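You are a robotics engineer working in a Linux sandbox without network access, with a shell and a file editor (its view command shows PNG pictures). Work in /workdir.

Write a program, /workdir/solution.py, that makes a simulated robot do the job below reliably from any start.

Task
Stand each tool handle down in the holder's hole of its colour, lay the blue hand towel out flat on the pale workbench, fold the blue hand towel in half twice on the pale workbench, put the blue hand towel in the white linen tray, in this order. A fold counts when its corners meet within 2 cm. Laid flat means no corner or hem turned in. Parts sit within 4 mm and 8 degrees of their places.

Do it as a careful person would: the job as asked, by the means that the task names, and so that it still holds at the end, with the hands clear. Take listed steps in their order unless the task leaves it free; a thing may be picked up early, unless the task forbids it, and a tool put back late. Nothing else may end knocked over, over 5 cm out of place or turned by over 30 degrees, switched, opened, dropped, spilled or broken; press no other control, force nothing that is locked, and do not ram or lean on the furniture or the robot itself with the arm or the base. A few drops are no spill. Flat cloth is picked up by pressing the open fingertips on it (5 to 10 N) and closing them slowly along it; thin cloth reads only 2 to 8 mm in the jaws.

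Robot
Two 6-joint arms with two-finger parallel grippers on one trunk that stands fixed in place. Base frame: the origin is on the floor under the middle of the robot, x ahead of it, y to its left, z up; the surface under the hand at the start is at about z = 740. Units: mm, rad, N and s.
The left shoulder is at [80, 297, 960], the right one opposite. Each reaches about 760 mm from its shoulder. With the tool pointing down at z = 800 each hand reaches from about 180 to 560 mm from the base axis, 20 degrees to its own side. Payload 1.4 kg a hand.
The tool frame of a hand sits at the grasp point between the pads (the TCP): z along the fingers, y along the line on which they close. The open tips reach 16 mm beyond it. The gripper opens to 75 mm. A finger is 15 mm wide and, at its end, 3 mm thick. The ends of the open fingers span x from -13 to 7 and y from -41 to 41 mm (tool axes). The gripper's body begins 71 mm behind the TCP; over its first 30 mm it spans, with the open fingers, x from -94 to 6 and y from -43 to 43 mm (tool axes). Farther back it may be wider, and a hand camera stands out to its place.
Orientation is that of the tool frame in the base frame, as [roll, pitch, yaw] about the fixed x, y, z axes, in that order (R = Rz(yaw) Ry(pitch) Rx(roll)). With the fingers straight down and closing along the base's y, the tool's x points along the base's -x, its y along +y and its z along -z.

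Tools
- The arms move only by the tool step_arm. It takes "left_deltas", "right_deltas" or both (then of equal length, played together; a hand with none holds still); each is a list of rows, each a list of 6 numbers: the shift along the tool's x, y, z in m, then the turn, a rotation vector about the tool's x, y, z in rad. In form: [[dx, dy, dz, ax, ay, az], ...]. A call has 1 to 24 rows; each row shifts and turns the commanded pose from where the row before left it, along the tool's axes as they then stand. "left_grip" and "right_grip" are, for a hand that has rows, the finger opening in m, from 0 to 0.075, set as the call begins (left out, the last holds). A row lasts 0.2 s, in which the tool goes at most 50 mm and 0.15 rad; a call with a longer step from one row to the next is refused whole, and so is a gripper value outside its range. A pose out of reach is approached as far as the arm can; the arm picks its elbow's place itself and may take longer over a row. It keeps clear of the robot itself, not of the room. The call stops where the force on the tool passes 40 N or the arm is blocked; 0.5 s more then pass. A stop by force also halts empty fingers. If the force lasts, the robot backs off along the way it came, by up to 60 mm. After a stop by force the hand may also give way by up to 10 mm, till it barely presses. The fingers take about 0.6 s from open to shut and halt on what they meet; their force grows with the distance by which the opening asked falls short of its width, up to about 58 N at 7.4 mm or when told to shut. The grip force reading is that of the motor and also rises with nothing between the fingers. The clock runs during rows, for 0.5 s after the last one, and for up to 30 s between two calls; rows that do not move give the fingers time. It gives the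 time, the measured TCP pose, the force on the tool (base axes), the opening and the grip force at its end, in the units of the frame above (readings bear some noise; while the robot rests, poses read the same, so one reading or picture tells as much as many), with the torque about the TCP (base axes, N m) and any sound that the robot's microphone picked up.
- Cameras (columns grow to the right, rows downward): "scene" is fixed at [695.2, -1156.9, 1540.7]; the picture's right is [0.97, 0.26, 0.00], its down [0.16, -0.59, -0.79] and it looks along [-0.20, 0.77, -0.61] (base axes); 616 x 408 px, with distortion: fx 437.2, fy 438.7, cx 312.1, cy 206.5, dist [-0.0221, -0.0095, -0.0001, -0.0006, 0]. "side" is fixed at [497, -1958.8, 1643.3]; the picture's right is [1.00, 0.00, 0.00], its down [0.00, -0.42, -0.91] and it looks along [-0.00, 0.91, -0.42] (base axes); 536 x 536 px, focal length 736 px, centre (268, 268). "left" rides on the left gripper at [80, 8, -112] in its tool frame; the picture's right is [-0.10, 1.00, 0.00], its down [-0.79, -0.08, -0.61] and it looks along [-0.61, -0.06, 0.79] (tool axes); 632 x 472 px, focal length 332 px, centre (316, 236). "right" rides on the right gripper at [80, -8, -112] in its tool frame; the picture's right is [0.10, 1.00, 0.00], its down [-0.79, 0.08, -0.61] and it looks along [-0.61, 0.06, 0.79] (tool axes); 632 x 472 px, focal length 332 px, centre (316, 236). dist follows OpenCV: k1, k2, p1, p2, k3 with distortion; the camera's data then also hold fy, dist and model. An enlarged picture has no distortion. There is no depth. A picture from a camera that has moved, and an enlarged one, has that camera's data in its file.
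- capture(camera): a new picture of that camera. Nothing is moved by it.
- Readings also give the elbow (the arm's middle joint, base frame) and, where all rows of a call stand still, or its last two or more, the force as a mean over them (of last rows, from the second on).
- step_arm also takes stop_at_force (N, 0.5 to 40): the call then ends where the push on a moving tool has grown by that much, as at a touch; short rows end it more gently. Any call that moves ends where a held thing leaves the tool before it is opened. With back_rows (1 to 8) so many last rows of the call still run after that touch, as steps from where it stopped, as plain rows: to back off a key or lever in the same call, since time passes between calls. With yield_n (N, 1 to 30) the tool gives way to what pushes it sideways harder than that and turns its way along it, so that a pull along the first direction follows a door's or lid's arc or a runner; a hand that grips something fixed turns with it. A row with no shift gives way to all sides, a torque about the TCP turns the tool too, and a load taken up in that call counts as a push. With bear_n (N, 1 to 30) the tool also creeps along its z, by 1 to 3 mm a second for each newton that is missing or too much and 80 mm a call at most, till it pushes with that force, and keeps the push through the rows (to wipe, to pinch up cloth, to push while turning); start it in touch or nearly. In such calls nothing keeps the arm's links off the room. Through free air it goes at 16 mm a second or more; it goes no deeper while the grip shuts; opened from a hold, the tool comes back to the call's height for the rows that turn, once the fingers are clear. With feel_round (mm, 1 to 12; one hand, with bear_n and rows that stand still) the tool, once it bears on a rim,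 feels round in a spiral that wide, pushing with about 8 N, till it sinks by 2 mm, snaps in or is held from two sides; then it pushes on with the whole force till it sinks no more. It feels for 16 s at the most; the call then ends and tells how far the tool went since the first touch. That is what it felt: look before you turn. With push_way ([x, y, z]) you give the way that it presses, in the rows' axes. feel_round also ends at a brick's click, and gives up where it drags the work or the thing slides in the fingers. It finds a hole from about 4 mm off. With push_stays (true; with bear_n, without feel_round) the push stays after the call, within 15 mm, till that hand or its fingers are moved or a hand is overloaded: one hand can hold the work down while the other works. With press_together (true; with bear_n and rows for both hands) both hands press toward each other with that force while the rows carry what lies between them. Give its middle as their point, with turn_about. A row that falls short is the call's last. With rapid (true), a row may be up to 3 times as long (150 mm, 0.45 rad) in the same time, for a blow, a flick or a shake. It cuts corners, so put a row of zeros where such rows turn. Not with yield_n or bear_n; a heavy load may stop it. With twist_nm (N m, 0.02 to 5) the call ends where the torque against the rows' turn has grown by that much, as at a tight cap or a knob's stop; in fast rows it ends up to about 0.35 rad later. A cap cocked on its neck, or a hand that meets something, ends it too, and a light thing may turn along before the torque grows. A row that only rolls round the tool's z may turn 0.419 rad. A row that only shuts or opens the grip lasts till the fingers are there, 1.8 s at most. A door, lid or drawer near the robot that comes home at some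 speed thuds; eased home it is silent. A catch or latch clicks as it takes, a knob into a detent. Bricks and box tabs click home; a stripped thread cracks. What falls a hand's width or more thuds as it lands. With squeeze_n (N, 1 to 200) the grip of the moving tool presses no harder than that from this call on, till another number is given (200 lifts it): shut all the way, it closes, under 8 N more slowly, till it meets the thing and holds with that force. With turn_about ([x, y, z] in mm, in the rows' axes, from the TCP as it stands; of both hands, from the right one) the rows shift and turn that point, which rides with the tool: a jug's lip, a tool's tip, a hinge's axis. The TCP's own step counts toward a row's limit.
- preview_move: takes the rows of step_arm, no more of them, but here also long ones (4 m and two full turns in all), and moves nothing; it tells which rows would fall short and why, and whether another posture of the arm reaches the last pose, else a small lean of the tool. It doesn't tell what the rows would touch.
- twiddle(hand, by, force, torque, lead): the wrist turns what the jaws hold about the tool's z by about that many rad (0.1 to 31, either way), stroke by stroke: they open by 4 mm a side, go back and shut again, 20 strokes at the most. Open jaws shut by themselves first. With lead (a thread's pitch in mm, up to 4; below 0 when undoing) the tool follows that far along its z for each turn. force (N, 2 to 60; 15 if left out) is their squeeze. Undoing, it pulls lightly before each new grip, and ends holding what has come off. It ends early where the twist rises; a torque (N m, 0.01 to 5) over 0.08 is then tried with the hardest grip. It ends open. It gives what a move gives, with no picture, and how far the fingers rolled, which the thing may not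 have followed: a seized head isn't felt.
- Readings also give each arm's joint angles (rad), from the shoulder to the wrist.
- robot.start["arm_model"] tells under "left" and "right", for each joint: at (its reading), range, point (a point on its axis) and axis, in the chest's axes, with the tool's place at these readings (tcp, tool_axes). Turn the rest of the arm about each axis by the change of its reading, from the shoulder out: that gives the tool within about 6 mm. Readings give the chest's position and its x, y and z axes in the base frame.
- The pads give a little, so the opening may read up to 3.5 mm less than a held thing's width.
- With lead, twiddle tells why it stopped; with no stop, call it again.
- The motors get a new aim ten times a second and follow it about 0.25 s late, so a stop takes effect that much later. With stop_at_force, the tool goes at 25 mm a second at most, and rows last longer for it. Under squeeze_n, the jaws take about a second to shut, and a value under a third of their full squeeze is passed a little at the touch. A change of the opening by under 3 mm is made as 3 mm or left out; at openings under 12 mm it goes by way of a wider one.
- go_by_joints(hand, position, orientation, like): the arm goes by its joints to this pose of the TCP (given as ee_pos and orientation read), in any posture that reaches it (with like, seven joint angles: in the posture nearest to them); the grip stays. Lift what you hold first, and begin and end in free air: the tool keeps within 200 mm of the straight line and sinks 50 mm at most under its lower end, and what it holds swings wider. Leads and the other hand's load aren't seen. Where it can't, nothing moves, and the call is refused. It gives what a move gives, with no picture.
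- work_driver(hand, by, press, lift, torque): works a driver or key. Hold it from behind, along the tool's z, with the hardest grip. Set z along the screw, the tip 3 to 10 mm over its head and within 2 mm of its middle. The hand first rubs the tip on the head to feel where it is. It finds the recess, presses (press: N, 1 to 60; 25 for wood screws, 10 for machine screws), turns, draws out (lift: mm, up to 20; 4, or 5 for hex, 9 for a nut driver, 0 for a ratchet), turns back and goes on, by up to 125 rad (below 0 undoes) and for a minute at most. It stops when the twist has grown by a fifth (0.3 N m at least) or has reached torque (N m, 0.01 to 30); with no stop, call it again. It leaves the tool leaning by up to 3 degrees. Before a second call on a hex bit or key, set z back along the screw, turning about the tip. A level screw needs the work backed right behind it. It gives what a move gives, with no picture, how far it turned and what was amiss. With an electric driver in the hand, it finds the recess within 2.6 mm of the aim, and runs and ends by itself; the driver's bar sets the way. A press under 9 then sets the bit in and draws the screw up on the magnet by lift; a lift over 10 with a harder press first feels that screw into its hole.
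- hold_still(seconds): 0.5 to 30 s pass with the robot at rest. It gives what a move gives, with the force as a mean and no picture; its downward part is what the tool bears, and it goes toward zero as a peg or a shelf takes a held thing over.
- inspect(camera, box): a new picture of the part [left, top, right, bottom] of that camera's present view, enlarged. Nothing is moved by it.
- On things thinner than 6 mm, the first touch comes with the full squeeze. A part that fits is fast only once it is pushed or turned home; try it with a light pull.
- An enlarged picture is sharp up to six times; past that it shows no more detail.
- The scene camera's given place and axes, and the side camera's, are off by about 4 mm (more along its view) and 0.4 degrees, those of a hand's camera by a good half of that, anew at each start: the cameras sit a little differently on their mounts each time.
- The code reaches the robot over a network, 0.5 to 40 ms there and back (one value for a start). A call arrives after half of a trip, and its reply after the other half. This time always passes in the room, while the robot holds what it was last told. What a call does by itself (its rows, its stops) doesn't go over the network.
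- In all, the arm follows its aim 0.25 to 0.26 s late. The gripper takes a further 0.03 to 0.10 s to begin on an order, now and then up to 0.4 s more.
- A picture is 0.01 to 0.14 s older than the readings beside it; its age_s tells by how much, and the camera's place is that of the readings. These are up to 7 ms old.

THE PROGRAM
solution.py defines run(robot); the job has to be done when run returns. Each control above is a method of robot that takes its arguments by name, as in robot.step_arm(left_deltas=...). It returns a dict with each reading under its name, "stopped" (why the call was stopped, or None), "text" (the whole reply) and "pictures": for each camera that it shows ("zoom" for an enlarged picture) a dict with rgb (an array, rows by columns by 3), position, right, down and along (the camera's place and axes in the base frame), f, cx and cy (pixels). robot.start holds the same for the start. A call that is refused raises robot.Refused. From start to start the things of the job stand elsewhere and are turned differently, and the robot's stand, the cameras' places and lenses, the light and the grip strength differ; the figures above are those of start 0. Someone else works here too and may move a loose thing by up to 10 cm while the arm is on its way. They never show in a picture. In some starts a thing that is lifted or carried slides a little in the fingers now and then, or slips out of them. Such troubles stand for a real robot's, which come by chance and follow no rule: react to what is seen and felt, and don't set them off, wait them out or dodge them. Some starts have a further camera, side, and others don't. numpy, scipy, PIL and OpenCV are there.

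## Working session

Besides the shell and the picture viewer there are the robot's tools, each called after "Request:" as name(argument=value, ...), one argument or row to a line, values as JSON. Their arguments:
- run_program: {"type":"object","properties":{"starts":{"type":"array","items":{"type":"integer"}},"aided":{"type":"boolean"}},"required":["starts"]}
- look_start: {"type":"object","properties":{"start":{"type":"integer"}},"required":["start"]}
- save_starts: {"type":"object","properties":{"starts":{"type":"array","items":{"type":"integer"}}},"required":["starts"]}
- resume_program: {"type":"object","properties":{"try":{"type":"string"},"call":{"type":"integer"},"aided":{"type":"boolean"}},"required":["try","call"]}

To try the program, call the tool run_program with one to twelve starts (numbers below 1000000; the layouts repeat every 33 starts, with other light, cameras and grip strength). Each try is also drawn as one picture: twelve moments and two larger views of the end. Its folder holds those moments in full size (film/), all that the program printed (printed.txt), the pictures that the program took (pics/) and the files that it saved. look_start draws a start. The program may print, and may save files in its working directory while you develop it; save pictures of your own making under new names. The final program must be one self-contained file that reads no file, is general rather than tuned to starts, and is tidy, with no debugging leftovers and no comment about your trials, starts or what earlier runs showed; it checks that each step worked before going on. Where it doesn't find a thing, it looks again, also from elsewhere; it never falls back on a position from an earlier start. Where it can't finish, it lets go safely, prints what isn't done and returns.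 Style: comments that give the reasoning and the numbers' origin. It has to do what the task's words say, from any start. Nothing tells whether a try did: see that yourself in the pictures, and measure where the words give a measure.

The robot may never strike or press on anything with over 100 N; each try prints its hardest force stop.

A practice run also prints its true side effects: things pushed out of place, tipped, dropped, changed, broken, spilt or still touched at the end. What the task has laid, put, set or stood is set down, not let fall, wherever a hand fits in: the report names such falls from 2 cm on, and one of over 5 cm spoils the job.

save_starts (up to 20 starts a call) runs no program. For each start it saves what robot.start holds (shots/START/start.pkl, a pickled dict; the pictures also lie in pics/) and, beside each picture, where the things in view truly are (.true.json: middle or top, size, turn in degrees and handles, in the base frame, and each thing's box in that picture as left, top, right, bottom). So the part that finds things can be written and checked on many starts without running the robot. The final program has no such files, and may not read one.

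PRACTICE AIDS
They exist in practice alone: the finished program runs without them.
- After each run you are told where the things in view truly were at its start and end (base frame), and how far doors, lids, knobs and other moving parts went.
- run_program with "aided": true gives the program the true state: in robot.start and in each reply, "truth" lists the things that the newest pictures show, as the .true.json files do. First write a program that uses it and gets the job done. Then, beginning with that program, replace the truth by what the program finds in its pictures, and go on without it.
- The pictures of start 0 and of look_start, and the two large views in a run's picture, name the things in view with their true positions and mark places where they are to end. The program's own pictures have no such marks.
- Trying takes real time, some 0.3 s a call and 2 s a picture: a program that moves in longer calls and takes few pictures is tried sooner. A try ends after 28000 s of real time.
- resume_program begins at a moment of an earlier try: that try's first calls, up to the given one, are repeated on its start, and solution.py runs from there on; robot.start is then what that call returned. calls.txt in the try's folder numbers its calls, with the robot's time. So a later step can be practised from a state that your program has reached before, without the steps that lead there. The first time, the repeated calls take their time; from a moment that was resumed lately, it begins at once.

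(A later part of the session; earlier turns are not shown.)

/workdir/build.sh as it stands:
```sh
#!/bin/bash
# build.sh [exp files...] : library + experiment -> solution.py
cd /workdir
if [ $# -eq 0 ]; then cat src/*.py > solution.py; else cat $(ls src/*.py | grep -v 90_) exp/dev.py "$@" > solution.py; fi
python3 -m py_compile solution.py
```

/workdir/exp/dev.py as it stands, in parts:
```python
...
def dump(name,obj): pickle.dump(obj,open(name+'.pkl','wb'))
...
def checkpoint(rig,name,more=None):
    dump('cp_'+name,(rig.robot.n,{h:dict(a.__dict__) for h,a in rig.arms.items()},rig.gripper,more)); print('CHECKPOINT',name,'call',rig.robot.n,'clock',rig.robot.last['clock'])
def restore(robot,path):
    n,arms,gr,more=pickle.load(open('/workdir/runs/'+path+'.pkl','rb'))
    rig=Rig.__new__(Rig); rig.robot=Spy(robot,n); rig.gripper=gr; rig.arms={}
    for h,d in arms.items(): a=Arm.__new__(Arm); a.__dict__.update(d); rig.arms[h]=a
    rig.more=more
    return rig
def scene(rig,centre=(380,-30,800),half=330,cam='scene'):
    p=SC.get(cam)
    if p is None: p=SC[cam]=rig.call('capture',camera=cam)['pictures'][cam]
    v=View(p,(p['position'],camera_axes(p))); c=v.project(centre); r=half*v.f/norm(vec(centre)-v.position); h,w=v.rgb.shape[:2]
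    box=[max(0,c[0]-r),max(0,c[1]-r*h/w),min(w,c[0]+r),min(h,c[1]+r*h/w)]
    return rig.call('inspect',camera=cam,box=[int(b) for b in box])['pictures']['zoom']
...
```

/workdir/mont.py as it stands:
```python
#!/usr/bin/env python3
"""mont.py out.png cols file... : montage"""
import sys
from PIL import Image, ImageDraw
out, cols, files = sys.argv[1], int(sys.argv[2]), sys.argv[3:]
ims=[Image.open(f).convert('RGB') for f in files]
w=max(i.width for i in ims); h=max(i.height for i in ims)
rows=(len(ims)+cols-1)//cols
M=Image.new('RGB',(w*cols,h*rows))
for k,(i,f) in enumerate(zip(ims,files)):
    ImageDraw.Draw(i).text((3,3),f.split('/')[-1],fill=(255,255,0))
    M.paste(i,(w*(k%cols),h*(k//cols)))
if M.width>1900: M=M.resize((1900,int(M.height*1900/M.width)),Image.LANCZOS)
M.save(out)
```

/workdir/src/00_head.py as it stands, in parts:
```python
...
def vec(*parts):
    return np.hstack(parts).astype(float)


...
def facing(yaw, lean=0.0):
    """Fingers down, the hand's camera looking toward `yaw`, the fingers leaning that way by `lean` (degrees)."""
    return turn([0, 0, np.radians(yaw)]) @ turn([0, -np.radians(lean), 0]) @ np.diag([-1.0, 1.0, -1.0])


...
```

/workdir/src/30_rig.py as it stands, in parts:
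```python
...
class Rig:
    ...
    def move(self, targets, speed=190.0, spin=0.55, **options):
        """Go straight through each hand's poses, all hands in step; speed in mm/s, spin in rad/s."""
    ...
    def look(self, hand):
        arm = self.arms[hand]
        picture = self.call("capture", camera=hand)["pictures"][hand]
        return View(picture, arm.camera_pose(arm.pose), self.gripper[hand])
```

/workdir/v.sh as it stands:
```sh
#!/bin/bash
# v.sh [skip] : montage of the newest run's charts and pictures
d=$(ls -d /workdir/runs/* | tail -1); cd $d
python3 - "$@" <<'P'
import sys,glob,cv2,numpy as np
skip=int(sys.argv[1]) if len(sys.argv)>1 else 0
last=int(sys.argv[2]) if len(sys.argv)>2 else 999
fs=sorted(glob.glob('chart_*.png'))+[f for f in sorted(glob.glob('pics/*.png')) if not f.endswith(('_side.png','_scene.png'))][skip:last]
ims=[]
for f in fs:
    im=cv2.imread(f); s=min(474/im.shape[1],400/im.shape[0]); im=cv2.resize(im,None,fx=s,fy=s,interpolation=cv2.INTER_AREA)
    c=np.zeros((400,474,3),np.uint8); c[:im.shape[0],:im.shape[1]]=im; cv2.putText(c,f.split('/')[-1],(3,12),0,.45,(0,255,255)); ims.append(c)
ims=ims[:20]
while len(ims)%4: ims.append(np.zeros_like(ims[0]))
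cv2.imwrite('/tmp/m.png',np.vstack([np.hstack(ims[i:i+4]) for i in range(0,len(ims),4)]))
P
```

```bash
cd /workdir; cat src/30_rig.py src/40_calib.py
```

```text
# ---------------------------------------------------------------- moving and looking

class Rig:
    """The robot, driven in true coordinates."""

    ROW = 0.2       # seconds

    def __init__(self, robot):
        self.robot = robot
        self.arms = {hand: Arm(hand, robot.start) for hand in HANDS}
        self.gripper = {hand: None for hand in HANDS}       # the pixels that the open gripper covers

    def call(self, name, **arguments):
        try:
            reply = getattr(self.robot, name)(**arguments)
        except self.robot.Refused as refusal:
            raise Failed(f"{name} was refused: {refusal}") from refusal
        if "clock" in reply:
            for arm in self.arms.values():
                arm.read(reply)
        return reply

    def pose(self, hand):
        return self.arms[hand].pose

    def follow(self, paths, grips=None, pressing=False, **options):
        """Play equally long lists of poses, a row each.  Returns why the robot stopped short, or None."""
        tracks = {hand: [self.arms[hand].command] + self.arms[hand].commands(path) for hand, path in paths.items()}
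        steps = []
        for k in range(1, len(next(iter(tracks.values())))):
            rows = [self.arms[hand].row(track[k - 1], track[k]) for hand, track in tracks.items()]
            parts = int(np.ceil(max([1] + [max(norm(row[:3]) / 0.047, norm(row[3:]) / 0.14) for row in rows])))
            steps += [{hand: track[k - 1] + (track[k] - track[k - 1]) * (i + 1) / parts for hand, track in tracks.items()}
                      for i in range(parts)]
        options.update({f"{hand}_grip": width / 1000 for hand, width in (grips or {}).items()})
        size = int(np.ceil(len(steps) / np.ceil(len(steps) / 24)))
        for first in range(0, len(steps), size):
            for hand in paths:
                arm = self.arms[hand]
                angles = [arm.command] + [step[hand] for step in steps[first:first + size]]
                options[f"{hand}_deltas"] = [arm.row(a, b).tolist() for a, b in itertools.pairwise(angles)]
                arm.command = angles[-1]
            reply = self.call("step_arm", **options)
            trouble = reply["stopped"] or ("out of reach" if "out of reach" in reply["text"] else None)
            if trouble or not pressing:
                for hand in paths:
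                    self.resync(hand)
            if trouble:
                return trouble
        return None

    def resync(self, hand):
        """In free air a motor rests within its friction of the command, so any more is error in the record."""
        arm = self.arms[hand]
        arm.command = arm.q + np.clip(arm.command - arm.q, -1.25 * arm.FRICTION, 1.25 * arm.FRICTION)

    def move(self, targets, speed=190.0, spin=0.55, **options):
        """Go straight through each hand's poses, all hands in step; speed in mm/s, spin in rad/s."""
        targets = {hand: [self.pose(hand)] + (way if isinstance(way, list) else [way]) for hand, way in targets.items()}
        paths = {hand: [] for hand in targets}
        for k in range(1, max(map(len, targets.values()))):
            legs = {hand: (way[min(k - 1, len(way) - 1)], way[min(k, len(way) - 1)]) for hand, way in targets.items()}
            seconds = max(max(norm(b[0] - a[0]) / speed, norm(rotvec(a[1].T @ b[1])) / spin) for a, b in legs.values())
            count = max(1, int(np.ceil(seconds / self.ROW)))
            for hand, (a, b) in legs.items():
                paths[hand] += [between(a, b, (i + 1) / count) for i in range(count)]
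        return self.follow(paths, **options)

    def settle(self, targets, within=1.5):
        """Take out what friction left over; returns the largest distance that remains."""
        for attempt in range(5):
            misses = {hand: norm(self.pose(hand)[0] - pose[0]) for hand, pose in targets.items()}
            astray = {hand: [targets[hand]] for hand, miss in misses.items() if miss > within}
            if not astray or attempt == 4:
                return max(misses.values())
            self.follow(astray)

    def still(self, hands, rows, grips=None, **options):
        """Rows that leave the command where it is."""
        options.update({f"{hand}_deltas": [[0.0] * 6] * rows for hand in hands})
        options.update({f"{hand}_grip": width / 1000 for hand, width in (grips or {}).items()})
        return self.call("step_arm", **options)

    def look(self, hand):
        arm = self.arms[hand]
        picture = self.call("capture", camera=hand)["pictures"][hand]
        return View(picture, arm.camera_pose(arm.pose), self.gripper[hand])


# ---------------------------------------------------------------- calibration

# Where the left hand goes to look at the bench (x, y, z, yaw, lean).  The postures span those of the job
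# and stay 100 mm over anything on the bench.  The right hand takes them mirrored and half a round later,
# so that the hands are never both near the middle.
SURVEY = [(330, 300, 900, -85, -20), (440, 280, 920, -10, 30), (330, 250, 1000, 0, 0), (400, 220, 900, 60, 0),
          (330, 130, 960, 20, 0), (440, 70, 910, -20, 20), (290, 60, 910, -50, 0), (420, 150, 920, -70, 5)]
FINGERTIPS = np.array([[4.8, -39.7, TIP], [4.8, 39.7, TIP]])      # the open tips' corners that the camera sees


def woody(rgb):
    """Pale wood under any of the lights: clearly more red than blue, and not as red as paint."""
    red, green, blue = np.moveaxis(rgb.astype(np.float32) + 1, -1, 0)
    return (red > 1.25 * blue) & (green > 1.12 * blue) & (green > 0.7 * red) & (red > 60)


def gripper_outline(pictures):
    """The gripper is what stays dark or grey while the room passes behind it.  Returns its mask and its two tips."""
    stack = np.array([picture["rgb"][..., :3] for picture in pictures])
    bright = np.percentile(stack.max(axis=3), 70, axis=0)
    level = (np.median(bright[-60:, 250:380]) + np.median(bright[:150])) / 2
    colourless = np.ptp(stack, axis=3).max(axis=0) < 30        # facets that catch the light
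    mask = patches(cv2.morphologyEx(((bright < level) | colourless).astype(np.uint8), cv2.MORPH_OPEN, disc(1)))[0]
    middle = int(pictures[0]["cx"])
    tips = []
    for first, part in ((0, mask[:, :middle]), (middle, mask[:, middle:])):
        rows, columns = np.nonzero(part)
        tips.append((first + columns[rows <= rows.min() + 1].mean(), rows.min()))
    mask[:np.min(tips, axis=0)[1].astype(int) - 2] = False
    holes = ndimage.binary_fill_holes(np.pad(mask, ((0, 1), (0, 0)), constant_values=True))[:-1]
    return grown(holes, 3), np.array(tips)


def bench_features(view):
    """SIFT features of the picture laid onto the bench, where grain looks alike from every side."""
    grid = Grid(view.position[:2] - 400, view.position[:2] + 400, 1.0)
    plan, seen = view.plan(grid)
    seen &= np.linalg.norm(grid.places() - view.position[:2], axis=2) < 1.7 * (view.position[2] - BENCH)
    grey = np.log(cv2.cvtColor(plan, cv2.COLOR_RGB2GRAY).astype(np.float32) + 10)
    weight = seen.astype(np.float32)
    detail = grey - cv2.blur(grey * weight, (21, 21)) / np.maximum(cv2.blur(weight, (21, 21)), 1e-3)
    left, top, width, height = cv2.boundingRect(seen.astype(np.uint8))
    crop = np.s_[top:top + height, left:left + width]
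    image = np.clip(128 + 600 * detail * weight, 0, 255).astype(np.uint8)[crop]
    sift = cv2.SIFT_create(0, 3, 0.02, 12)
    found = {key.pt: key for key in sift.detect(image, shrunk(seen, 4).astype(np.uint8)[crop])}
    keys = sorted(found.values(), key=lambda key: -key.response)[:1500]
    for key in keys:
        key.angle = 0       # the plan's turn is known to a few degrees
    keys, descriptors = sift.compute(image, keys)
    pixels = np.array([key.pt for key in keys]) + (left, top)
    places = grid.place(pixels)
    rays = (np.column_stack([places, np.full(len(places), BENCH)]) - view.position) @ view.axes
    # Only open, pale wood is the bench top itself: the tool board is darker, and its rest is crossed by tools.
    smooth = cv2.medianBlur(plan, 9)
    wood = woody(smooth) & seen
    pale = wood & (smooth[..., 1] > 0.72 * np.percentile(np.r_[smooth[..., 1][wood], 0], 85))
    on_wood = shrunk(pale | ~seen, 18)[tuple(pixels.astype(int).T[::-1])]
    descriptors /= np.linalg.norm(descriptors, axis=1, keepdims=True) + 1e-6
    return places.astype(np.float32), rays / rays[:, 2:], descriptors, on_wood


def match_features(a, b):
    """Index pairs of features that look alike and agree on one warp of the plan."""
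    likeness = a[2] @ b[2].T
    for axis in range(2):       # 6 degrees and 25 mm of error shift a feature by less than this
        likeness[np.abs(a[0][:, axis, None] - b[0][:, axis]) > 80] = 0
    rows, best = np.arange(len(likeness)), likeness.argmax(axis=1)
    first = likeness[rows, best]
    likeness[rows, best] = 0
    clear = (1 - first < 0.65 * (1 - likeness.max(axis=1))) & (first > 0.7)
    pairs = np.column_stack([rows[clear], best[clear]])
    if len(pairs) < 15:
        return pairs[:0]
    agree = cv2.findHomography(a[0][pairs[:, 0]], b[0][pairs[:, 1]], cv2.RANSAC, 5.0)[1]
    pairs = pairs[agree.ravel() > 0] if agree is not None else pairs[:0]
    return pairs[::max(1, len(pairs) // 80)] if len(pairs) >= 12 else pairs[:0]


def fit_errors(arms, shots):
    """Fit both arms' errors to the shots, each (hand, link angles, picture).  Returns the gripper masks."""
    outlines = {hand: gripper_outline([shot[2] for shot in shots if shot[0] == hand]) for hand in HANDS}
    features = [bench_features(View(picture, arms[hand].camera_pose(arms[hand].true_pose(links)), outlines[hand][0]))
                for hand, links, picture in shots]
    matches = []
    for i, j in itertools.combinations(range(len(shots)), 2):
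        a, b = match_features(features[i], features[j]).T
        matches.append((np.full(len(a), i), np.full(len(a), j), features[i][1][a], features[j][1][b], features[i][3][a] & features[j][3][b]))
    first, second, rays_first, rays_second, on_wood = map(np.concatenate, zip(*matches))
    if min(np.bincount(np.r_[first, second], minlength=len(shots))[[s[0] == hand for s in shots]].sum()
           for hand in HANDS) < 300:
        raise Failed("the hand cameras see too little of the bench to calibrate the arms")
    lens = {hand: picture for hand, _, picture in shots}

    def misfits(x):
        errors = dict(zip(HANDS, x.reshape(2, -1) * Arm.SPREAD))
        poses = [arms[hand].camera_pose(arms[hand].true_pose(links, errors[hand]), errors[hand]) for hand, links, _ in shots]
        positions, axes = (np.array(part) for part in zip(*poses))
        slopes, hits = [], []
        for index, rays in ((first, rays_first), (second, rays_second)):
            rays = np.einsum("nij,nj->ni", axes[index], rays)
            slopes.append(rays[:, :2] / rays[:, 2:])
            hits.append(positions[index, :2] + slopes[-1] * (BENCH - positions[index, 2:]))
        # Two sights of one thing meet the bench at the same place, or, if it stands higher, apart along
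        # `way` only.  The gaps are scaled to a 300 mm high camera, lest a shrunk world fit best.
        gap = (hits[0] - hits[1]) * 600 / (positions[first, 2:] + positions[second, 2:] - 2 * BENCH)
        way = (slopes[0] - slopes[1]) / (np.linalg.norm(slopes[0] - slopes[1], axis=1, keepdims=True) + 1e-6)
        seen = np.r_[gap[:, 0] * way[:, 1] - gap[:, 1] * way[:, 0], (gap * way).sum(axis=1)[on_wood]]
        tips = [View(lens[hand], arms[hand].true_mount(errors[hand])).project(FINGERTIPS) - outlines[hand][1]
                for hand in HANDS]
        return seen, np.r_[np.ravel(tips) / 0.7, x]

    x = np.zeros(2 * len(Arm.SPREAD))
    for scale in (30, 15, 8, 4, 2, 1.5, 1, 1, 1, 1):
        seen, priors = misfits(x)
        # Matches of one picture share that picture's error, so about thirty of them count as one.
        weights = np.r_[1 / np.sqrt(30 * (scale ** 2 + seen ** 2)), np.ones(len(priors))]
        now = np.r_[seen, priors]
        jacobian = np.array([np.concatenate(misfits(x + 1e-3 * e)) - now for e in np.eye(len(x))]).T * 1e3
        x -= np.linalg.lstsq(jacobian * weights[:, None], now * weights, rcond=None)[0]
    misfit = float(np.median(np.abs(misfits(x)[0])))
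    for hand, errors in zip(HANDS, x.reshape(2, -1)):
        arms[hand].errors = errors * Arm.SPREAD
    return {hand: outlines[hand][0] for hand in HANDS}, misfit


def calibrate(rig):
    """Find this start's errors of joints and cameras from pictures of the bench."""
    shots = [(hand, rig.arms[hand].links(), rig.robot.start["pictures"][hand]) for hand in HANDS]
    for k in range(len(SURVEY)):
        x, y, z, yaw, lean = SURVEY[k]
        left = vec(x, y, z), facing(yaw, lean)
        x, y, z, yaw, lean = SURVEY[(k + len(SURVEY) // 2) % len(SURVEY)]
        rig.move({"left": left, "right": (vec(x, -y, z), facing(-yaw, lean))}, grips={hand: 75 for hand in HANDS})
        shots += [(hand, rig.arms[hand].links(), rig.call("capture", camera=hand)["pictures"][hand]) for hand in HANDS]
    rig.gripper, misfit = fit_errors(rig.arms, shots)
    print(f"calibrated: pictures agree within {misfit:.2f} mm")
    return shots
```

```bash
cd /workdir; cat src/60_towel_sight.py exp/dev.py exp/t10.py
```

```text
# ---------------------------------------------------------------- seeing the towel

CLOTH = BENCH + 2.0     # top of one layer of the towel
TABLE = Grid((120, -760), (860, 480), 1.0)


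def bluish(rgb):
    """The towel has 1.6 times as much blue as red, wood 0.6 and white or grey things at most 1.1."""
    red, green, blue = np.moveaxis(cv2.GaussianBlur(rgb, (3, 3), 0).astype(np.float32) + 4, -1, 0)
    return (blue > 1.22 * red) & (blue > 1.04 * green)


def blackish(rgb):
    """The robot's own dark grey."""
    return (rgb.max(axis=2) < 75) & (np.ptp(rgb, axis=2) < 12)


class Chart:
    """The bench from above, put together from several views."""

    def __init__(self, views, grid=TABLE, z=CLOTH):
        self.grid = grid
        self.rgb = np.zeros(grid.shape + (3,), np.uint8)
        best = np.full(grid.shape, np.inf, np.float32)
        blue, other = np.zeros(grid.shape, bool), np.zeros(grid.shape, bool)
        places = grid.places().astype(np.float32)
        for view in views:
            plan, seen = view.plan(grid, z)
            cloth = bluish(view.rgb)
            seen &= view.plan(grid, z, (grown(shrunk(blackish(view.rgb) & ~cloth, 2), 4) * 255).astype(np.uint8))[0] == 0
            height = view.position[2] - z
            slope = np.linalg.norm(places - view.position[:2].astype(np.float32), axis=2) / height
            seen &= slope < 1.9
            cloth = view.plan(grid, z, (cloth * 255).astype(np.uint8))[0] > 127
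            # What stands up covers too much in a slanting view, never too little: one view of the bench decides.
            blue |= seen & cloth
            other |= seen & ~cloth
            blur = height * (1 + slope ** 2)
            better = seen & (blur < best)
            self.rgb[better], best[better] = plan[better], blur[better]
        self.seen = blue | other
        self.blue = blue & ~other


def rim(mask, grid):
    """The outline of a mask as points 1 mm apart, anticlockwise."""
    points = ndimage.gaussian_filter1d(grid.place(outline(mask)), 1.5 / grid.step, axis=0, mode="wrap")
    if cv2.contourArea(points.astype(np.float32), oriented=True) < 0:
        points = points[::-1]
    points = np.vstack([points, points[:1]])
    along = np.r_[0, np.cumsum(np.linalg.norm(np.diff(points, axis=0), axis=1))]
    return np.column_stack([np.interp(np.arange(along[-1]), along, points[:, k]) for k in range(2)])


def cross(a, b):
    return a[..., 0] * b[..., 1] - a[..., 1] * b[..., 0]


def fit_line(points):
    """A point on the line, its direction from first to last, and the points' scatter about it."""
    middle = points.mean(axis=0)
    spread, axes = np.linalg.svd(points - middle, full_matrices=False)[1:]
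    return middle, axes[0] * np.sign(axes[0] @ (points[-1] - points[0])), spread[1] / np.sqrt(len(points))


class Corner:
    """A place where the outline juts out."""

    def __init__(self, points, index):
        self.index = index
        self.point = points[index]
        around = np.roll(points, -index, axis=0)
        (a, self.ahead, rough_a), (b, self.behind, rough_b) = fit_line(around[5:36]), fit_line(around[:-36:-1][4:])
        self.angle = np.degrees(np.arctan2(cross(self.ahead, self.behind), self.ahead @ self.behind)) % 360
        self.inward = toward(heading(self.ahead) + self.angle / 2)
        # The towel's own corner is square and sharp, with straight hems; a fold's is blunt or round.
        apex = a + self.ahead * cross(b - a, self.behind) / max(cross(self.ahead, self.behind), 0.1)
        self.flaw = abs(self.angle - 90) / 20 + max(norm(apex - self.point) - 2, 0) / 3 + (rough_a + rough_b) / 2
        if self.flaw < 1:
            self.point = apex


def corners_of(points):
    """The corners along an outline."""
    ahead, behind = np.roll(points, -22, axis=0) - points, np.roll(points, 22, axis=0) - points
    angle = np.degrees(np.arctan2(cross(ahead, behind), (ahead * behind).sum(axis=1))) % 360
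    sharpest = (angle == ndimage.minimum_filter1d(angle, 51, mode="wrap")) & (angle < 140)
    return [Corner(points, index) for index in np.flatnonzero(sharpest)]

import pickle, time, os, copy
np.set_printoptions(precision=1,suppress=True,linewidth=200)
def dump(name,obj): pickle.dump(obj,open(name+'.pkl','wb'))
class Spy:
    """counts calls and keeps the newest truth"""
    def __init__(s,robot,n=0): s._r=robot; s.n=n; s.start=robot.start; s.Refused=robot.Refused; s.truth={}; s.last=robot.start; s._t(robot.start)
    def _t(s,r):
        for t in r.get('truth') or []: s.truth[t['name']]=t
    def __getattr__(s,name):
        def f(**kw):
            s.n+=1; r=getattr(s._r,name)(**kw); s._t(r)
            if 'clock' in r: s.last=r
            if r.get('stopped') or 'out of reach' in r['text']: print('   !',s.n,r['stopped'],[l for l in r['text'].split('\n') if not l.startswith(('left_','right_','chest','clock')) and 'joints allow' not in l])
            return r
        return f
def extra(r): return [l for l in r['text'].split('\n') if not l.startswith(('left_','right_','chest','clock')) and 'joints allow' not in l]
def checkpoint(rig,name,more=None):
    dump('cp_'+name,(rig.robot.n,{h:dict(a.__dict__) for h,a in rig.arms.items()},rig.gripper,more)); print('CHECKPOINT',name,'call',rig.robot.n,'clock',rig.robot.last['clock'])
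def restore(robot,path):
    n,arms,gr,more=pickle.load(open('/workdir/runs/'+path+'.pkl','rb'))
    rig=Rig.__new__(Rig); rig.robot=Spy(robot,n); rig.gripper=gr; rig.arms={}
    for h,d in arms.items(): a=Arm.__new__(Arm); a.__dict__.update(d); rig.arms[h]=a
    rig.more=more
    return rig
def scene(rig,centre=(380,-30,800),half=330,cam='scene'):
    p=SC.get(cam)
    if p is None: p=SC[cam]=rig.call('capture',camera=cam)['pictures'][cam]
    v=View(p,(p['position'],camera_axes(p))); c=v.project(centre); r=half*v.f/norm(vec(centre)-v.position); h,w=v.rgb.shape[:2]
    box=[max(0,c[0]-r),max(0,c[1]-r*h/w),min(w,c[0]+r),min(h,c[1]+r*h/w)]
    return rig.call('inspect',camera=cam,box=[int(b) for b in box])['pictures']['zoom']
SC={}
def tow(rig,msg=''):
    t=rig.robot.truth.get('blue hand towel',{}); print('  [',rig.robot.n,msg,'] towel',t.get('own_corners'),'open',t.get('lies_open'),'top',t.get('top_z'),{k:v for k,v in t.items() if k not in('name','centre','corners','top_z','own_corners','lies_open','box')})
    return np.array(t.get('own_corners',[]))
def state(rig,h,msg=''):
    a=rig.arms[h]; r=rig.robot.last; print('  [',rig.robot.n,msg,']',h,a.pose[0],'F',a.force,'open',a.opening,r[h+'_grip_force'],'lag',(a.command-a.q)*1000,extra(r))
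def dist(c): print('   edges',[round(norm(c[k]-c[(k+1)%4])) for k in range(4)],'diag',round(norm(c[0]-c[2])),round(norm(c[1]-c[3])))
def pinch0(rig,spots,width=36,z=762,steps=(24,12,0),n=7):
    hs=list(spots)
    up={h:(vec(p,820),R) for h,(p,R) in spots.items()}
    rig.move(up,grips={h:width for h in hs}); rig.settle(up,2.5)
    rig.move({h:(vec(p,z),R) for h,(p,R) in spots.items()},speed=80)
    rig.still(hs,8,bear_n=n)
    for h in hs: state(rig,h,'bear')
    for w in steps:
        rig.still(hs,4,grips={h:w for h in hs},bear_n=n)
    for h in hs: state(rig,h,'closed')
def restore2(robot,path,n):
    rig=restore(robot,path); rig.robot.n=n
    for a in rig.arms.values(): a.read(robot.start); a.command=a.q.copy()
    return rig
def survey0(rig,name,y=-70):
    views=[]
    for l,r in (((270,1000,5),(350,1020,20)),((430,1060,30),(330,940,-12))):
        rig.move({'left':(vec(l[0],y+135,l[1]),facing(-8,l[2])),'right':(vec(r[0],y-135,r[1]),facing(8,r[2]))},grips={'left':75,'right':75})
        views+=[rig.look(h) for h in HANDS]
    ch=Chart(views); im=ch.rgb.copy(); m=patches(ch.blue)[0]
    cv2.drawContours(im,[outline(m).astype(int)],-1,(255,255,0),1)
    c=tow(rig,name)
    if len(c):
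        dist(c)
        for k,p in enumerate(c): u=tuple(map(int,TABLE.pixel(p))); cv2.circle(im,u,4,(255,0,0),1); cv2.putText(im,str(k+1),u,0,.5,(255,255,255))
    print('   area',m.sum()); cv2.imwrite(f'chart_{name}.png',im[:700,400:1000,::-1]); dump('views_'+name,[v.__dict__ for v in views])
    return ch,c
def two(x,z,lean,w=250,y=-70,yaw=20): return {'left':(vec(x,y+w/2,z),facing(-yaw,lean)),'right':(vec(x,y-w/2,z),facing(yaw,lean))}
def ways(*ps): return {h:[p[h] for p in ps] for h in HANDS}
def seq(pts,ns):
    out={h:[] for h in HANDS}
    for a,b,n in zip(pts,pts[1:],ns):
        for h in HANDS: out[h]+=[between(a[h],b[h],(i+1)/n) for i in range(n)]
    return out
def stretch(rig,x,z,lean,w,y=-70,yaw=20):
    for k in range(10):
        rig.move(two(x,z,lean,w,y,yaw),speed=60)
        got=rig.pose('left')[0][1]-rig.pose('right')[0][1]
        print('   w',w,'got',round(got),[rig.arms[h].force for h in HANDS])
        if got<w-12: return got
        w+=12
    return got
def near_corner(rig,h,p,yaw,name=None):
    pose=(vec(p+35*toward(yaw),850),facing(yaw)); rig.move({h:pose},grips={h:75}); v=rig.look(h)
    g=Grid(p-110,p+110,0.5); ch=Chart([v],g); m=patches(ch.blue)[0]
    cs=corners_of(rim(m,g)); c=min(cs,key=lambda c:norm(c.point-p))
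    print('   corner',c.point,'angle',round(c.angle),'inward',round(heading(c.inward)),'flaw',round(c.flaw,2))
    return c
def pinch1(rig,spots,width=28,steps=(19,12,0),n=7,lift=45,look=False):
    hs=list(spots)
    at=lambda z:{h:(vec(p,z),R) for h,(p,R) in spots.items()}
    rig.move(at(800),grips={h:width for h in hs})
    rig.move(at(770),speed=80); rig.settle(at(770),3); rig.move(at(761),speed=50)
    rig.still(hs,6,bear_n=n)
    print('   at',[rig.pose(h)[0]-vec(spots[h][0],0) for h in hs])
    if look: [rig.look(h) for h in hs]
    for w in steps: rig.still(hs,3,grips={h:w for h in hs},bear_n=n)
    rig.move({h:raised(rig.pose(h),lift) for h in hs},speed=90)
    for h in hs: state(rig,h,'lifted')
    if look: [rig.look(h) for h in hs]
    assert all(rig.arms[h].opening>1 for h in hs)
def run(robot):
    rig=restore(robot,'015_start1/cp_hang'); t=time.time(); w=246; y=-50
    rig.move(two(690,1160,88,w,y,yaw=18),speed=100); rig.still(HANDS,8); dist(tow(rig)); scene(rig,(500,-50,950),400,'side')
    rig.move(ways(two(690,1135,85,w,y,yaw=18),two(600,1070,65,w,y,yaw=15),two(290,800,0,w,y,yaw=0),two(255,775,-10,w,y,yaw=0)),speed=150)
    scene(rig,(450,-50,750),300); rig.look('left'); rig.look('right');  dist(tow(rig))
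    checkpoint(rig,'down',w)
    rig.still(HANDS,4,grips={h:40 for h in HANDS}); rig.look('left'); rig.look('right')
    rig.move(two(255,850,0,w,y,yaw=0))
    survey0(rig,'a',y); checkpoint(rig,'laid'); print(time.time()-t)
```

View /workdir/start0/pics/000_scene.png

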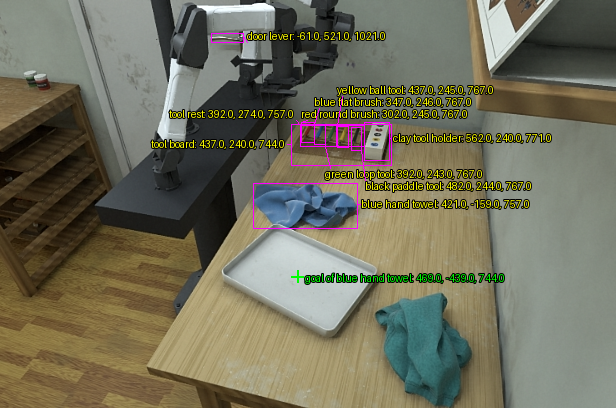

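```bash
cd /workdir; ls runs; cat shots/1/pics/*scene*.true.json | python3 -c "
import json,sys
d=json.load(sys.stdin)
for t in (d if isinstance(d,list) else d.get('things',d)): print(t)
"; cat exp/lib.py; cat runs/016_start1/printed.txt; ./v.sh
```

```text
003_start0
004_start0
004_start1
004_start2
005_start0
005_start5
006_start1
007_start1
008_start1
009_start1
010_start1
011_start1
012_start1
013_start1
014_start1
015_start1
016_start1
{'name': 'clay tool holder', 'centre': [512.0, 290.0, 771.0], 'size': [190.0, 60.0, 45.0], 'yaw': -90.0, 'tilt': 0, 'foot_top_z': [749.0, 794.0], 'box': [359, 118, 380, 155]}
{'name': 'red round brush', 'centre': [252.0, 295.0, 767.0], 'size': [13.0, 13.0, 150.0], 'yaw': 135.0, 'tilt': 90, 'foot_top_z': [761.0, 774.0], 'box': [300, 120, 310, 139]}
{'name': 'blue flat brush', 'centre': [297.0, 296.0, 767.0], 'size': [14.0, 13.0, 148.0], 'yaw': 135.0, 'tilt': 90, 'foot_top_z': [760.0, 774.0], 'box': [311, 119, 320, 141]}
{'name': 'green loop tool', 'centre': [342.0, 293.0, 767.0], 'size': [19.0, 13.0, 154.0], 'yaw': 134.0, 'tilt': 90, 'foot_top_z': [758.0, 776.0], 'box': [323, 121, 331, 143]}
{'name': 'yellow ball tool', 'centre': [387.0, 295.0, 767.0], 'size': [13.0, 13.0, 150.0], 'yaw': 139.0, 'tilt': 90, 'foot_top_z': [761.0, 774.0], 'box': [334, 122, 342, 144]}
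{'name': 'black paddle tool', 'centre': [432.0, 294.0, 767.0], 'size': [13.0, 13.0, 152.0], 'yaw': 137.0, 'tilt': 90, 'foot_top_z': [761.0, 774.0], 'box': [346, 123, 353, 145]}
{'name': 'blue hand towel', 'centre': [371.0, -108.0, 757.0], 'corners': [[300.0, -219.0, 742.0], [472.0, -165.0, 777.0], [481.0, -45.0, 742.0], [176.0, -31.0, 734.0]], 'top_z': 802.0, 'own_corners': [[438.0, -85.0, 741.0], [466.0, -171.0, 789.0], [339.0, -223.0, 741.0], [176.0, -31.0, 734.0]], 'lies_open': 0.35, 'box': [261, 181, 358, 229]}
{'name': 'pale workbench', 'top': [532.0, -100.0, 740.0], 'size': [1190.0, 690.0], 'yaw': -90.0}
{'name': 'kit tray', 'top': [396.0, -505.0, 744.0], 'size': [219.0, 314.0], 'yaw': -87.0}
{'name': 'tool rest', 'centre': [342.0, 324.0, 757.0], 'size': [108.0, 220.0, 17.0], 'yaw': -90.0, 'tilt': 0, 'foot_top_z': [749.0, 766.0], 'box': [298, 121, 356, 141]}
{'name': 'tool board', 'centre': [387.0, 290.0, 744.0], 'size': [210.0, 330.0, 9.0], 'yaw': -90.0, 'tilt': 0, 'foot_top_z': [740.0, 749.0], 'box': [290, 121, 381, 159]}
import glob,pickle,sys,time
for f in sorted(glob.glob('/workdir/src/*.py')): exec(compile(open(f).read(),f,'exec'))
np.set_printoptions(precision=1,suppress=True,linewidth=200)
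def show(ims,cols=3,out='/tmp/m.png'):
    ims=[np.dstack([i]*3) if i.ndim==2 else i for i in ims]; ims=[(i*255 if i.dtype==bool else i).astype(np.uint8) for i in ims]
    h=max(i.shape[0] for i in ims); w=max(i.shape[1] for i in ims); M=np.zeros((h*((len(ims)+cols-1)//cols),w*cols,3),np.uint8)
    for k,i in enumerate(ims): M[h*(k//cols):h*(k//cols)+i.shape[0],w*(k%cols):w*(k%cols)+i.shape[1]]=i
    if M.shape[1]>1900: M=cv2.resize(M,None,fx=1900/M.shape[1],fy=1900/M.shape[1],interpolation=cv2.INTER_AREA)
    cv2.imwrite(out,M[...,::-1])
  [ 52  ] towel [[699.0, 79.0, 790.0], [740.0, -188.0, 792.0], [722.0, -179.0, 1137.0], [704.0, 73.0, 1136.0]] open 0.06 top 1194.0 {}
   edges [270, 346, 253, 346] diag 433 433
  [ 59  ] towel [[704.0, 94.0, 747.0], [704.0, -196.0, 741.0], [242.0, -181.0, 748.0], [249.0, 68.0, 754.0]] open 0.91 top 765.0 {}
   edges [290, 462, 249, 456] diag 538 526
CHECKPOINT down call 59 clock 72.4
  [ 69 a ] towel [[704.0, 94.0, 747.0], [704.0, -196.0, 741.0], [242.0, -192.0, 741.0], [243.0, 73.0, 748.0]] open 0.93 top 759.0 {}
   edges [290, 462, 265, 461] diag 543 534
   area 125172
CHECKPOINT laid call 69 clock 78.9
57.90553522109985
```

View /tmp/m.png

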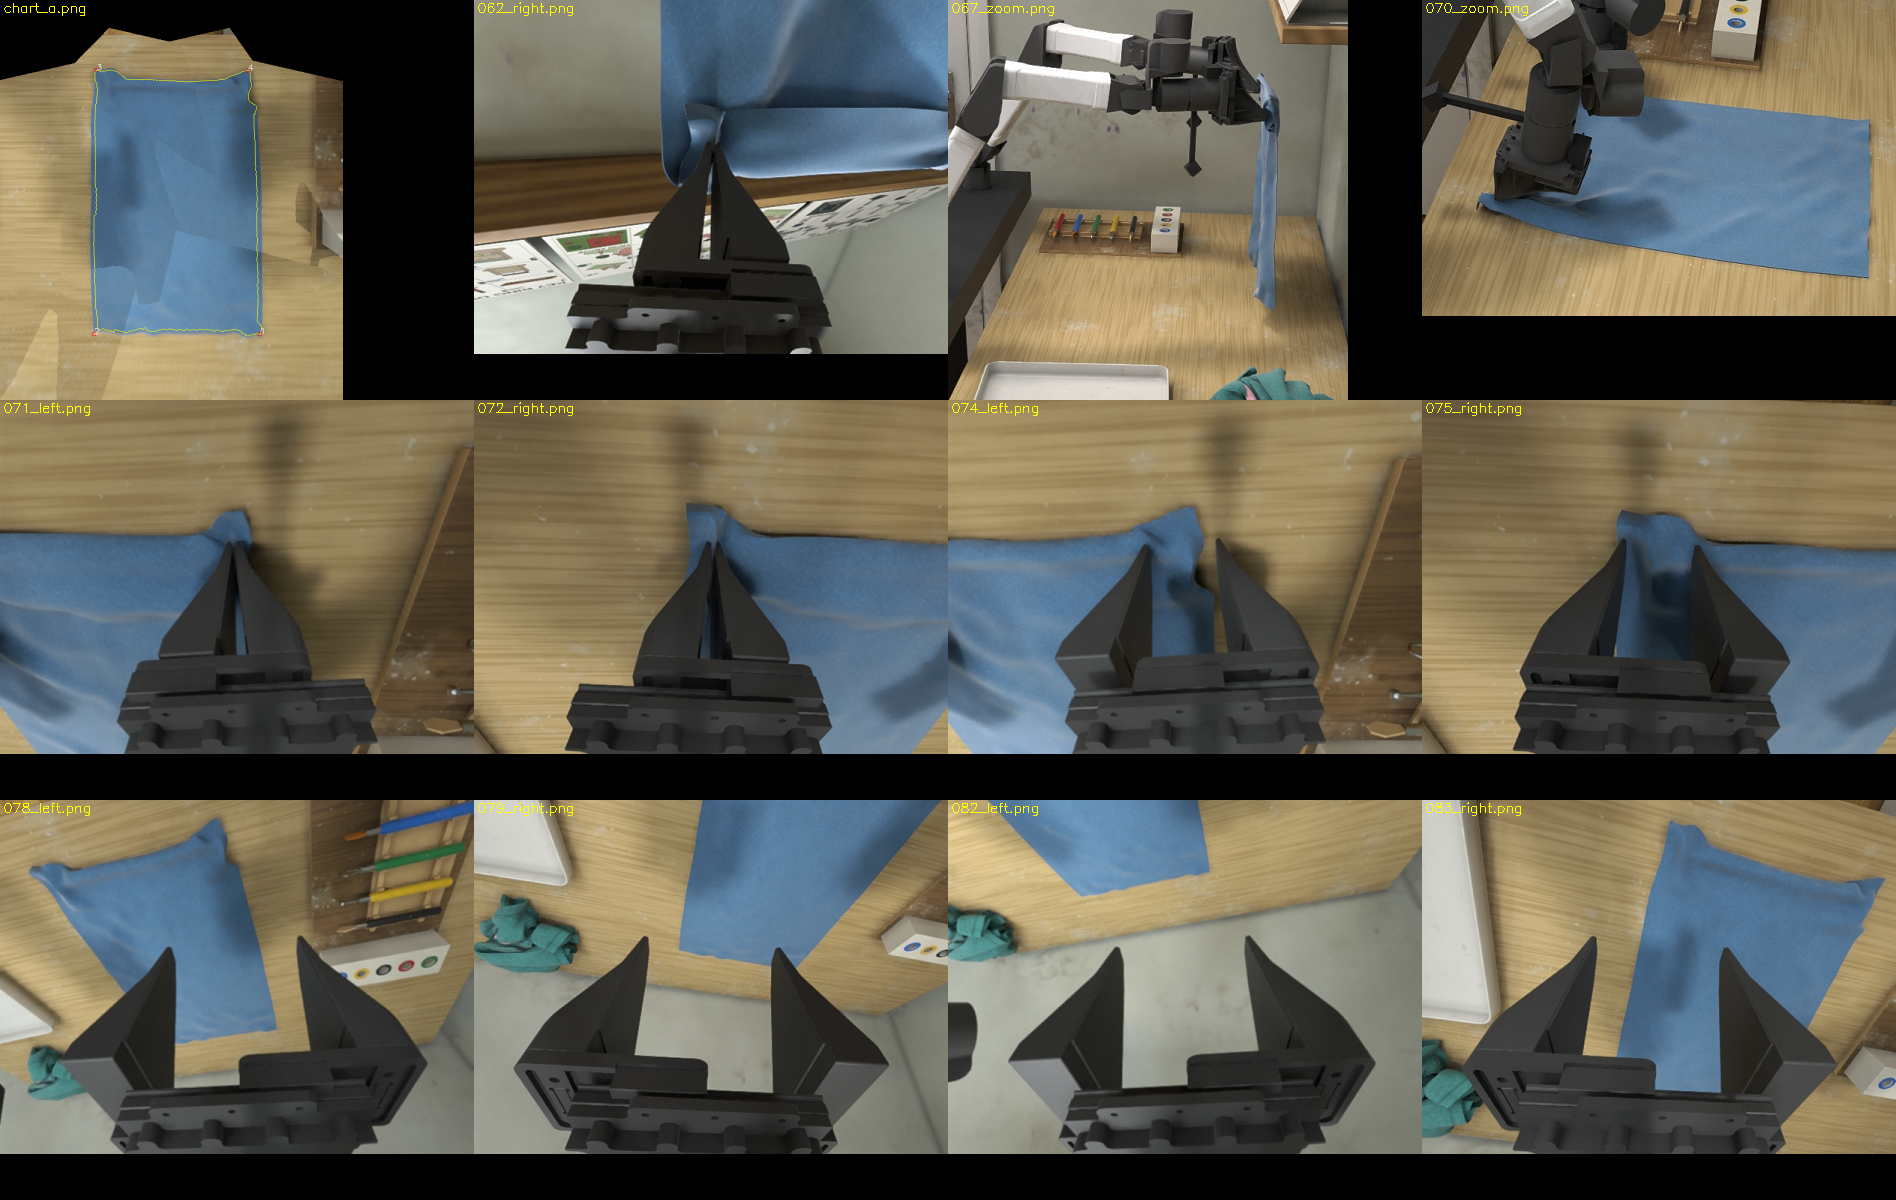

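```bash
cd /workdir; python3 - <<'P'
import cv2,json
im=cv2.imread('runs/016_start1/pics/067_zoom.png'); print(im.shape)
h,w=im.shape[:2]
c=im[0:h//2, w//2:w]; c=cv2.resize(c,None,fx=3,fy=3,interpolation=cv2.INTER_CUBIC)
c=(255*(c/255.)**0.55).astype('uint8')
cv2.imwrite('/tmp/a.png',c)
P
ls runs/006_start1/pics | head -40; cat exp/tips.py | head -30
```

```text
(536, 536, 3)
000_left.json
000_left.png
000_right.json
000_right.png
000_scene.json
000_scene.png
000_side.json
000_side.png
002_left.json
002_left.png
003_right.json
003_right.png
006_left.json
006_left.png
007_right.json
007_right.png
009_left.json
009_left.png
010_right.json
010_right.png
012_left.json
012_left.png
013_right.json
013_right.png
016_left.json
016_left.png
017_right.json
017_right.png
019_left.json
019_left.png
020_right.json
020_right.png
023_left.json
023_left.png
024_right.json
024_right.png
026_left.json
026_left.png
027_right.json
027_right.png
exec(open('src/00_head.py').read()+open('src/10_arm.py').read()+open('src/20_view.py').read())
import pickle
np.set_printoptions(precision=1,suppress=True,linewidth=200)
ims=[]
for h in HANDS:
  T=[]
  for s in range(33):
    d=pickle.load(open(f'shots/{s}/start.pkl','rb')); a=Arm(h,d); rgb=d['pictures'][h]['rgb']
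    v=rgb.astype(int); dark=(v.max(2)<80)&(v.max(2)-v.min(2)<22)
    dark=cv2.morphologyEx(dark.astype(np.uint8),cv2.MORPH_OPEN,disc(1))>0
    g=patches(dark)[0]; tips=[]
    for lo,hi in((195,260),(375,440)):
        r,c=np.nonzero(g[160:230,lo:hi]); top=r.min(); tips.append((lo+c[r<=top+1].mean(),160+top))
    T.append(np.ravel(tips))
    if s<6: ims.append(cv2.resize(np.hstack([rgb[165:225,200:260],rgb[165:225,375:435]]),None,fx=5,fy=5,interpolation=cv2.INTER_CUBIC))
  T=np.array(T); med=np.median(T,0); print(h,med,np.median(np.abs(T-med),0)*1.48,a.mount[0])
  for uv,y in((med[:2],-39),(med[2:],39)):
      ray=a.mount[1]@vec((uv-[315.5,235.5])/332.1,1); print('  at z=16',a.mount[0]+ray*(16-a.mount[0][2])/ray[2],' at y',a.mount[0]+ray*(y-a.mount[0][1])/ray[1])
cv2.imwrite('/tmp/m.png',np.vstack([np.hstack(ims[i:i+3]) for i in range(0,12,3)])[...,::-1])
```

View /tmp/a.png

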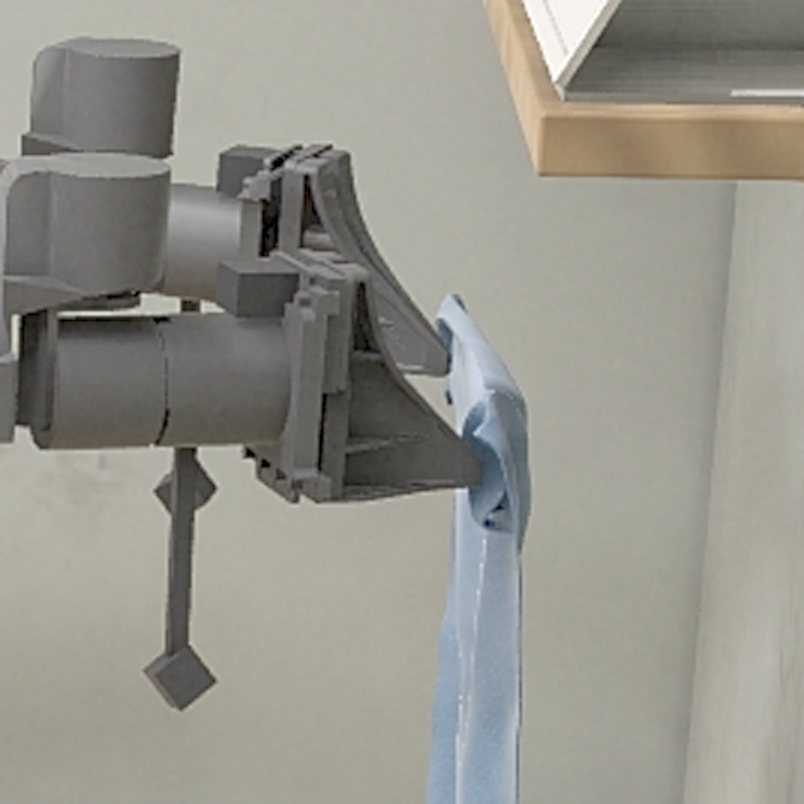

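```bash
cd /workdir; cat > exp/t11.py <<'E'
def run(robot):
    rig=restore(robot,'006_start1/cp_cal'); t=time.time(); h='left'
    T=rig.robot.truth
    rig.move({h:(vec(400,290,930),facing(0,-12)),'right':(vec(300,-250,1000),facing(0))}); v=[rig.look(h)]
    for k,x in T.items(): print(k,x)
    rig.move({h:(vec(500,290,900),facing(0,-5))}); v+=[rig.look(h)]
    rig.move({h:(vec(342,300,870),facing(-90,-25))}); v+=[rig.look(h)]
    rig.move({h:(vec(342,310,800),facing(-90,-25))},grips={h:32}); v+=[rig.look(h)]
    scene(rig,(380,310,790),130); scene(rig,(380,310,790),130,'side')
    dump('views',[x.__dict__ for x in v]); checkpoint(rig,'over')
E
./build.sh exp/t11.py
```

```text
(no output)
```

Request:
resume_program(
  try="006_start1",
  call=25,
  aided=true,
)

```text
start 1: the program crashed; ended at 33 s after 0 calls; force stops 0; side effects: none; picture: runs/017_start1/film.png
truly, at the start (base frame, mm): clay tool holder middle [512.0, 290.0, 771.0], turned -90.0 degrees; red round brush middle [252.0, 295.0, 767.0], turned 135.0 degrees; blue flat brush middle [297.0, 296.0, 767.0], turned 135.0 degrees; green loop tool middle [342.0, 293.0, 767.0], turned 134.0 degrees; yellow ball tool middle [387.0, 295.0, 767.0], turned 139.0 degrees; black paddle tool middle [432.0, 294.0, 767.0], turned 137.0 degrees; blue hand towel middle [371.0, -108.0, 757.0], its own corners [[438.0, -85.0, 741.0], [466.0, -171.0, 789.0], [339.0, -223.0, 741.0], [176.0, -31.0, 734.0]], 35% lying open; pale workbench top [532.0, -100.0, 740.0], turned -90.0 degrees; kit tray top [396.0, -505.0, 744.0], turned -87.0 degrees; tool rest middle [342.0, 324.0, 757.0], turned -90.0 degrees; tool board middle [387.0, 290.0, 744.0], turned -90.0 degrees
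truly, at the end (base frame, mm): clay tool holder middle [512.0, 290.0, 771.0], turned -90.0 degrees; red round brush middle [252.0, 295.0, 767.0], turned 135.0 degrees; yellow ball tool middle [387.0, 295.0, 767.0], turned 139.0 degrees; black paddle tool middle [432.0, 294.0, 767.0], turned 137.0 degrees; blue hand towel middle [371.0, -108.0, 757.0], its own corners [[438.0, -85.0, 741.0], [466.0, -171.0, 789.0], [339.0, -223.0, 741.0], [176.0, -31.0, 734.0]], 35% lying open; pale workbench top [532.0, -100.0, 740.0], turned -90.0 degrees; kit tray top [396.0, -505.0, 744.0], turned -87.0 degrees; tool rest middle [342.0, 324.0, 757.0], turned -90.0 degrees; tool board middle [387.0, 290.0, 744.0], turned -90.0 degrees; white linen tray middle [396.0, -505.0, 755.0], turned -87.0 degrees
Traceback (most recent call last):
  File "solution.py", line 718, in run
    rig.move({h:(vec(400,290,930),facing(0,-12)),'right':(vec(300,-250,1000),facing(0))}); v=[rig.look(h)]
    ~~~~~~~~^^^^^^^^^^^^^^^^^^^^^^^^^^^^^^^^^^^^^^^^^^^^^^^^^^^^^^^^^^^^^^^^^^^^^^^^^^^^^
  File "solution.py", line 364, in move
    return self.follow(paths, **options)
           ~~~~~~~~~~~^^^^^^^^^^^^^^^^^^
  File "solution.py", line 325, in follow
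    tracks = {hand: [self.arms[hand].command] + self.arms[hand].commands(path) for hand, path in paths.items()}
                                                ~~~~~~~~~~~~~~~~~~~~~~~~^^^^^^
  File "solution.py", line 201, in commands
    ahead = self.solve(pose, q)
  File "solution.py", line 173, in solve
    raise OutOfReach(f"the {self.hand} hand can't reach {np.round(pose[0])}")
<run_path>.OutOfReach: the left hand can't reach [400. 290. 930.]
```

```bash
cd /workdir; d=$(ls -d runs/* | tail -1); ls $d/pics | tail -20; python3 mont.py /tmp/m.png 3 $(ls $d/pics/*left.png | tail -4) $(ls $d/pics/*zoom.png)
```

```text
ls: cannot access 'runs/017_start1/pics': No such file or directory
ls: cannot access 'runs/017_start1/pics/*left.png': No such file or directory
ls: cannot access 'runs/017_start1/pics/*zoom.png': No such file or directory
Traceback (most recent call last):
  File "/workdir/mont.py", line 7, in <module>
    w=max(i.width for i in ims); h=max(i.height for i in ims)
ValueError: max() iterable argument is empty
```

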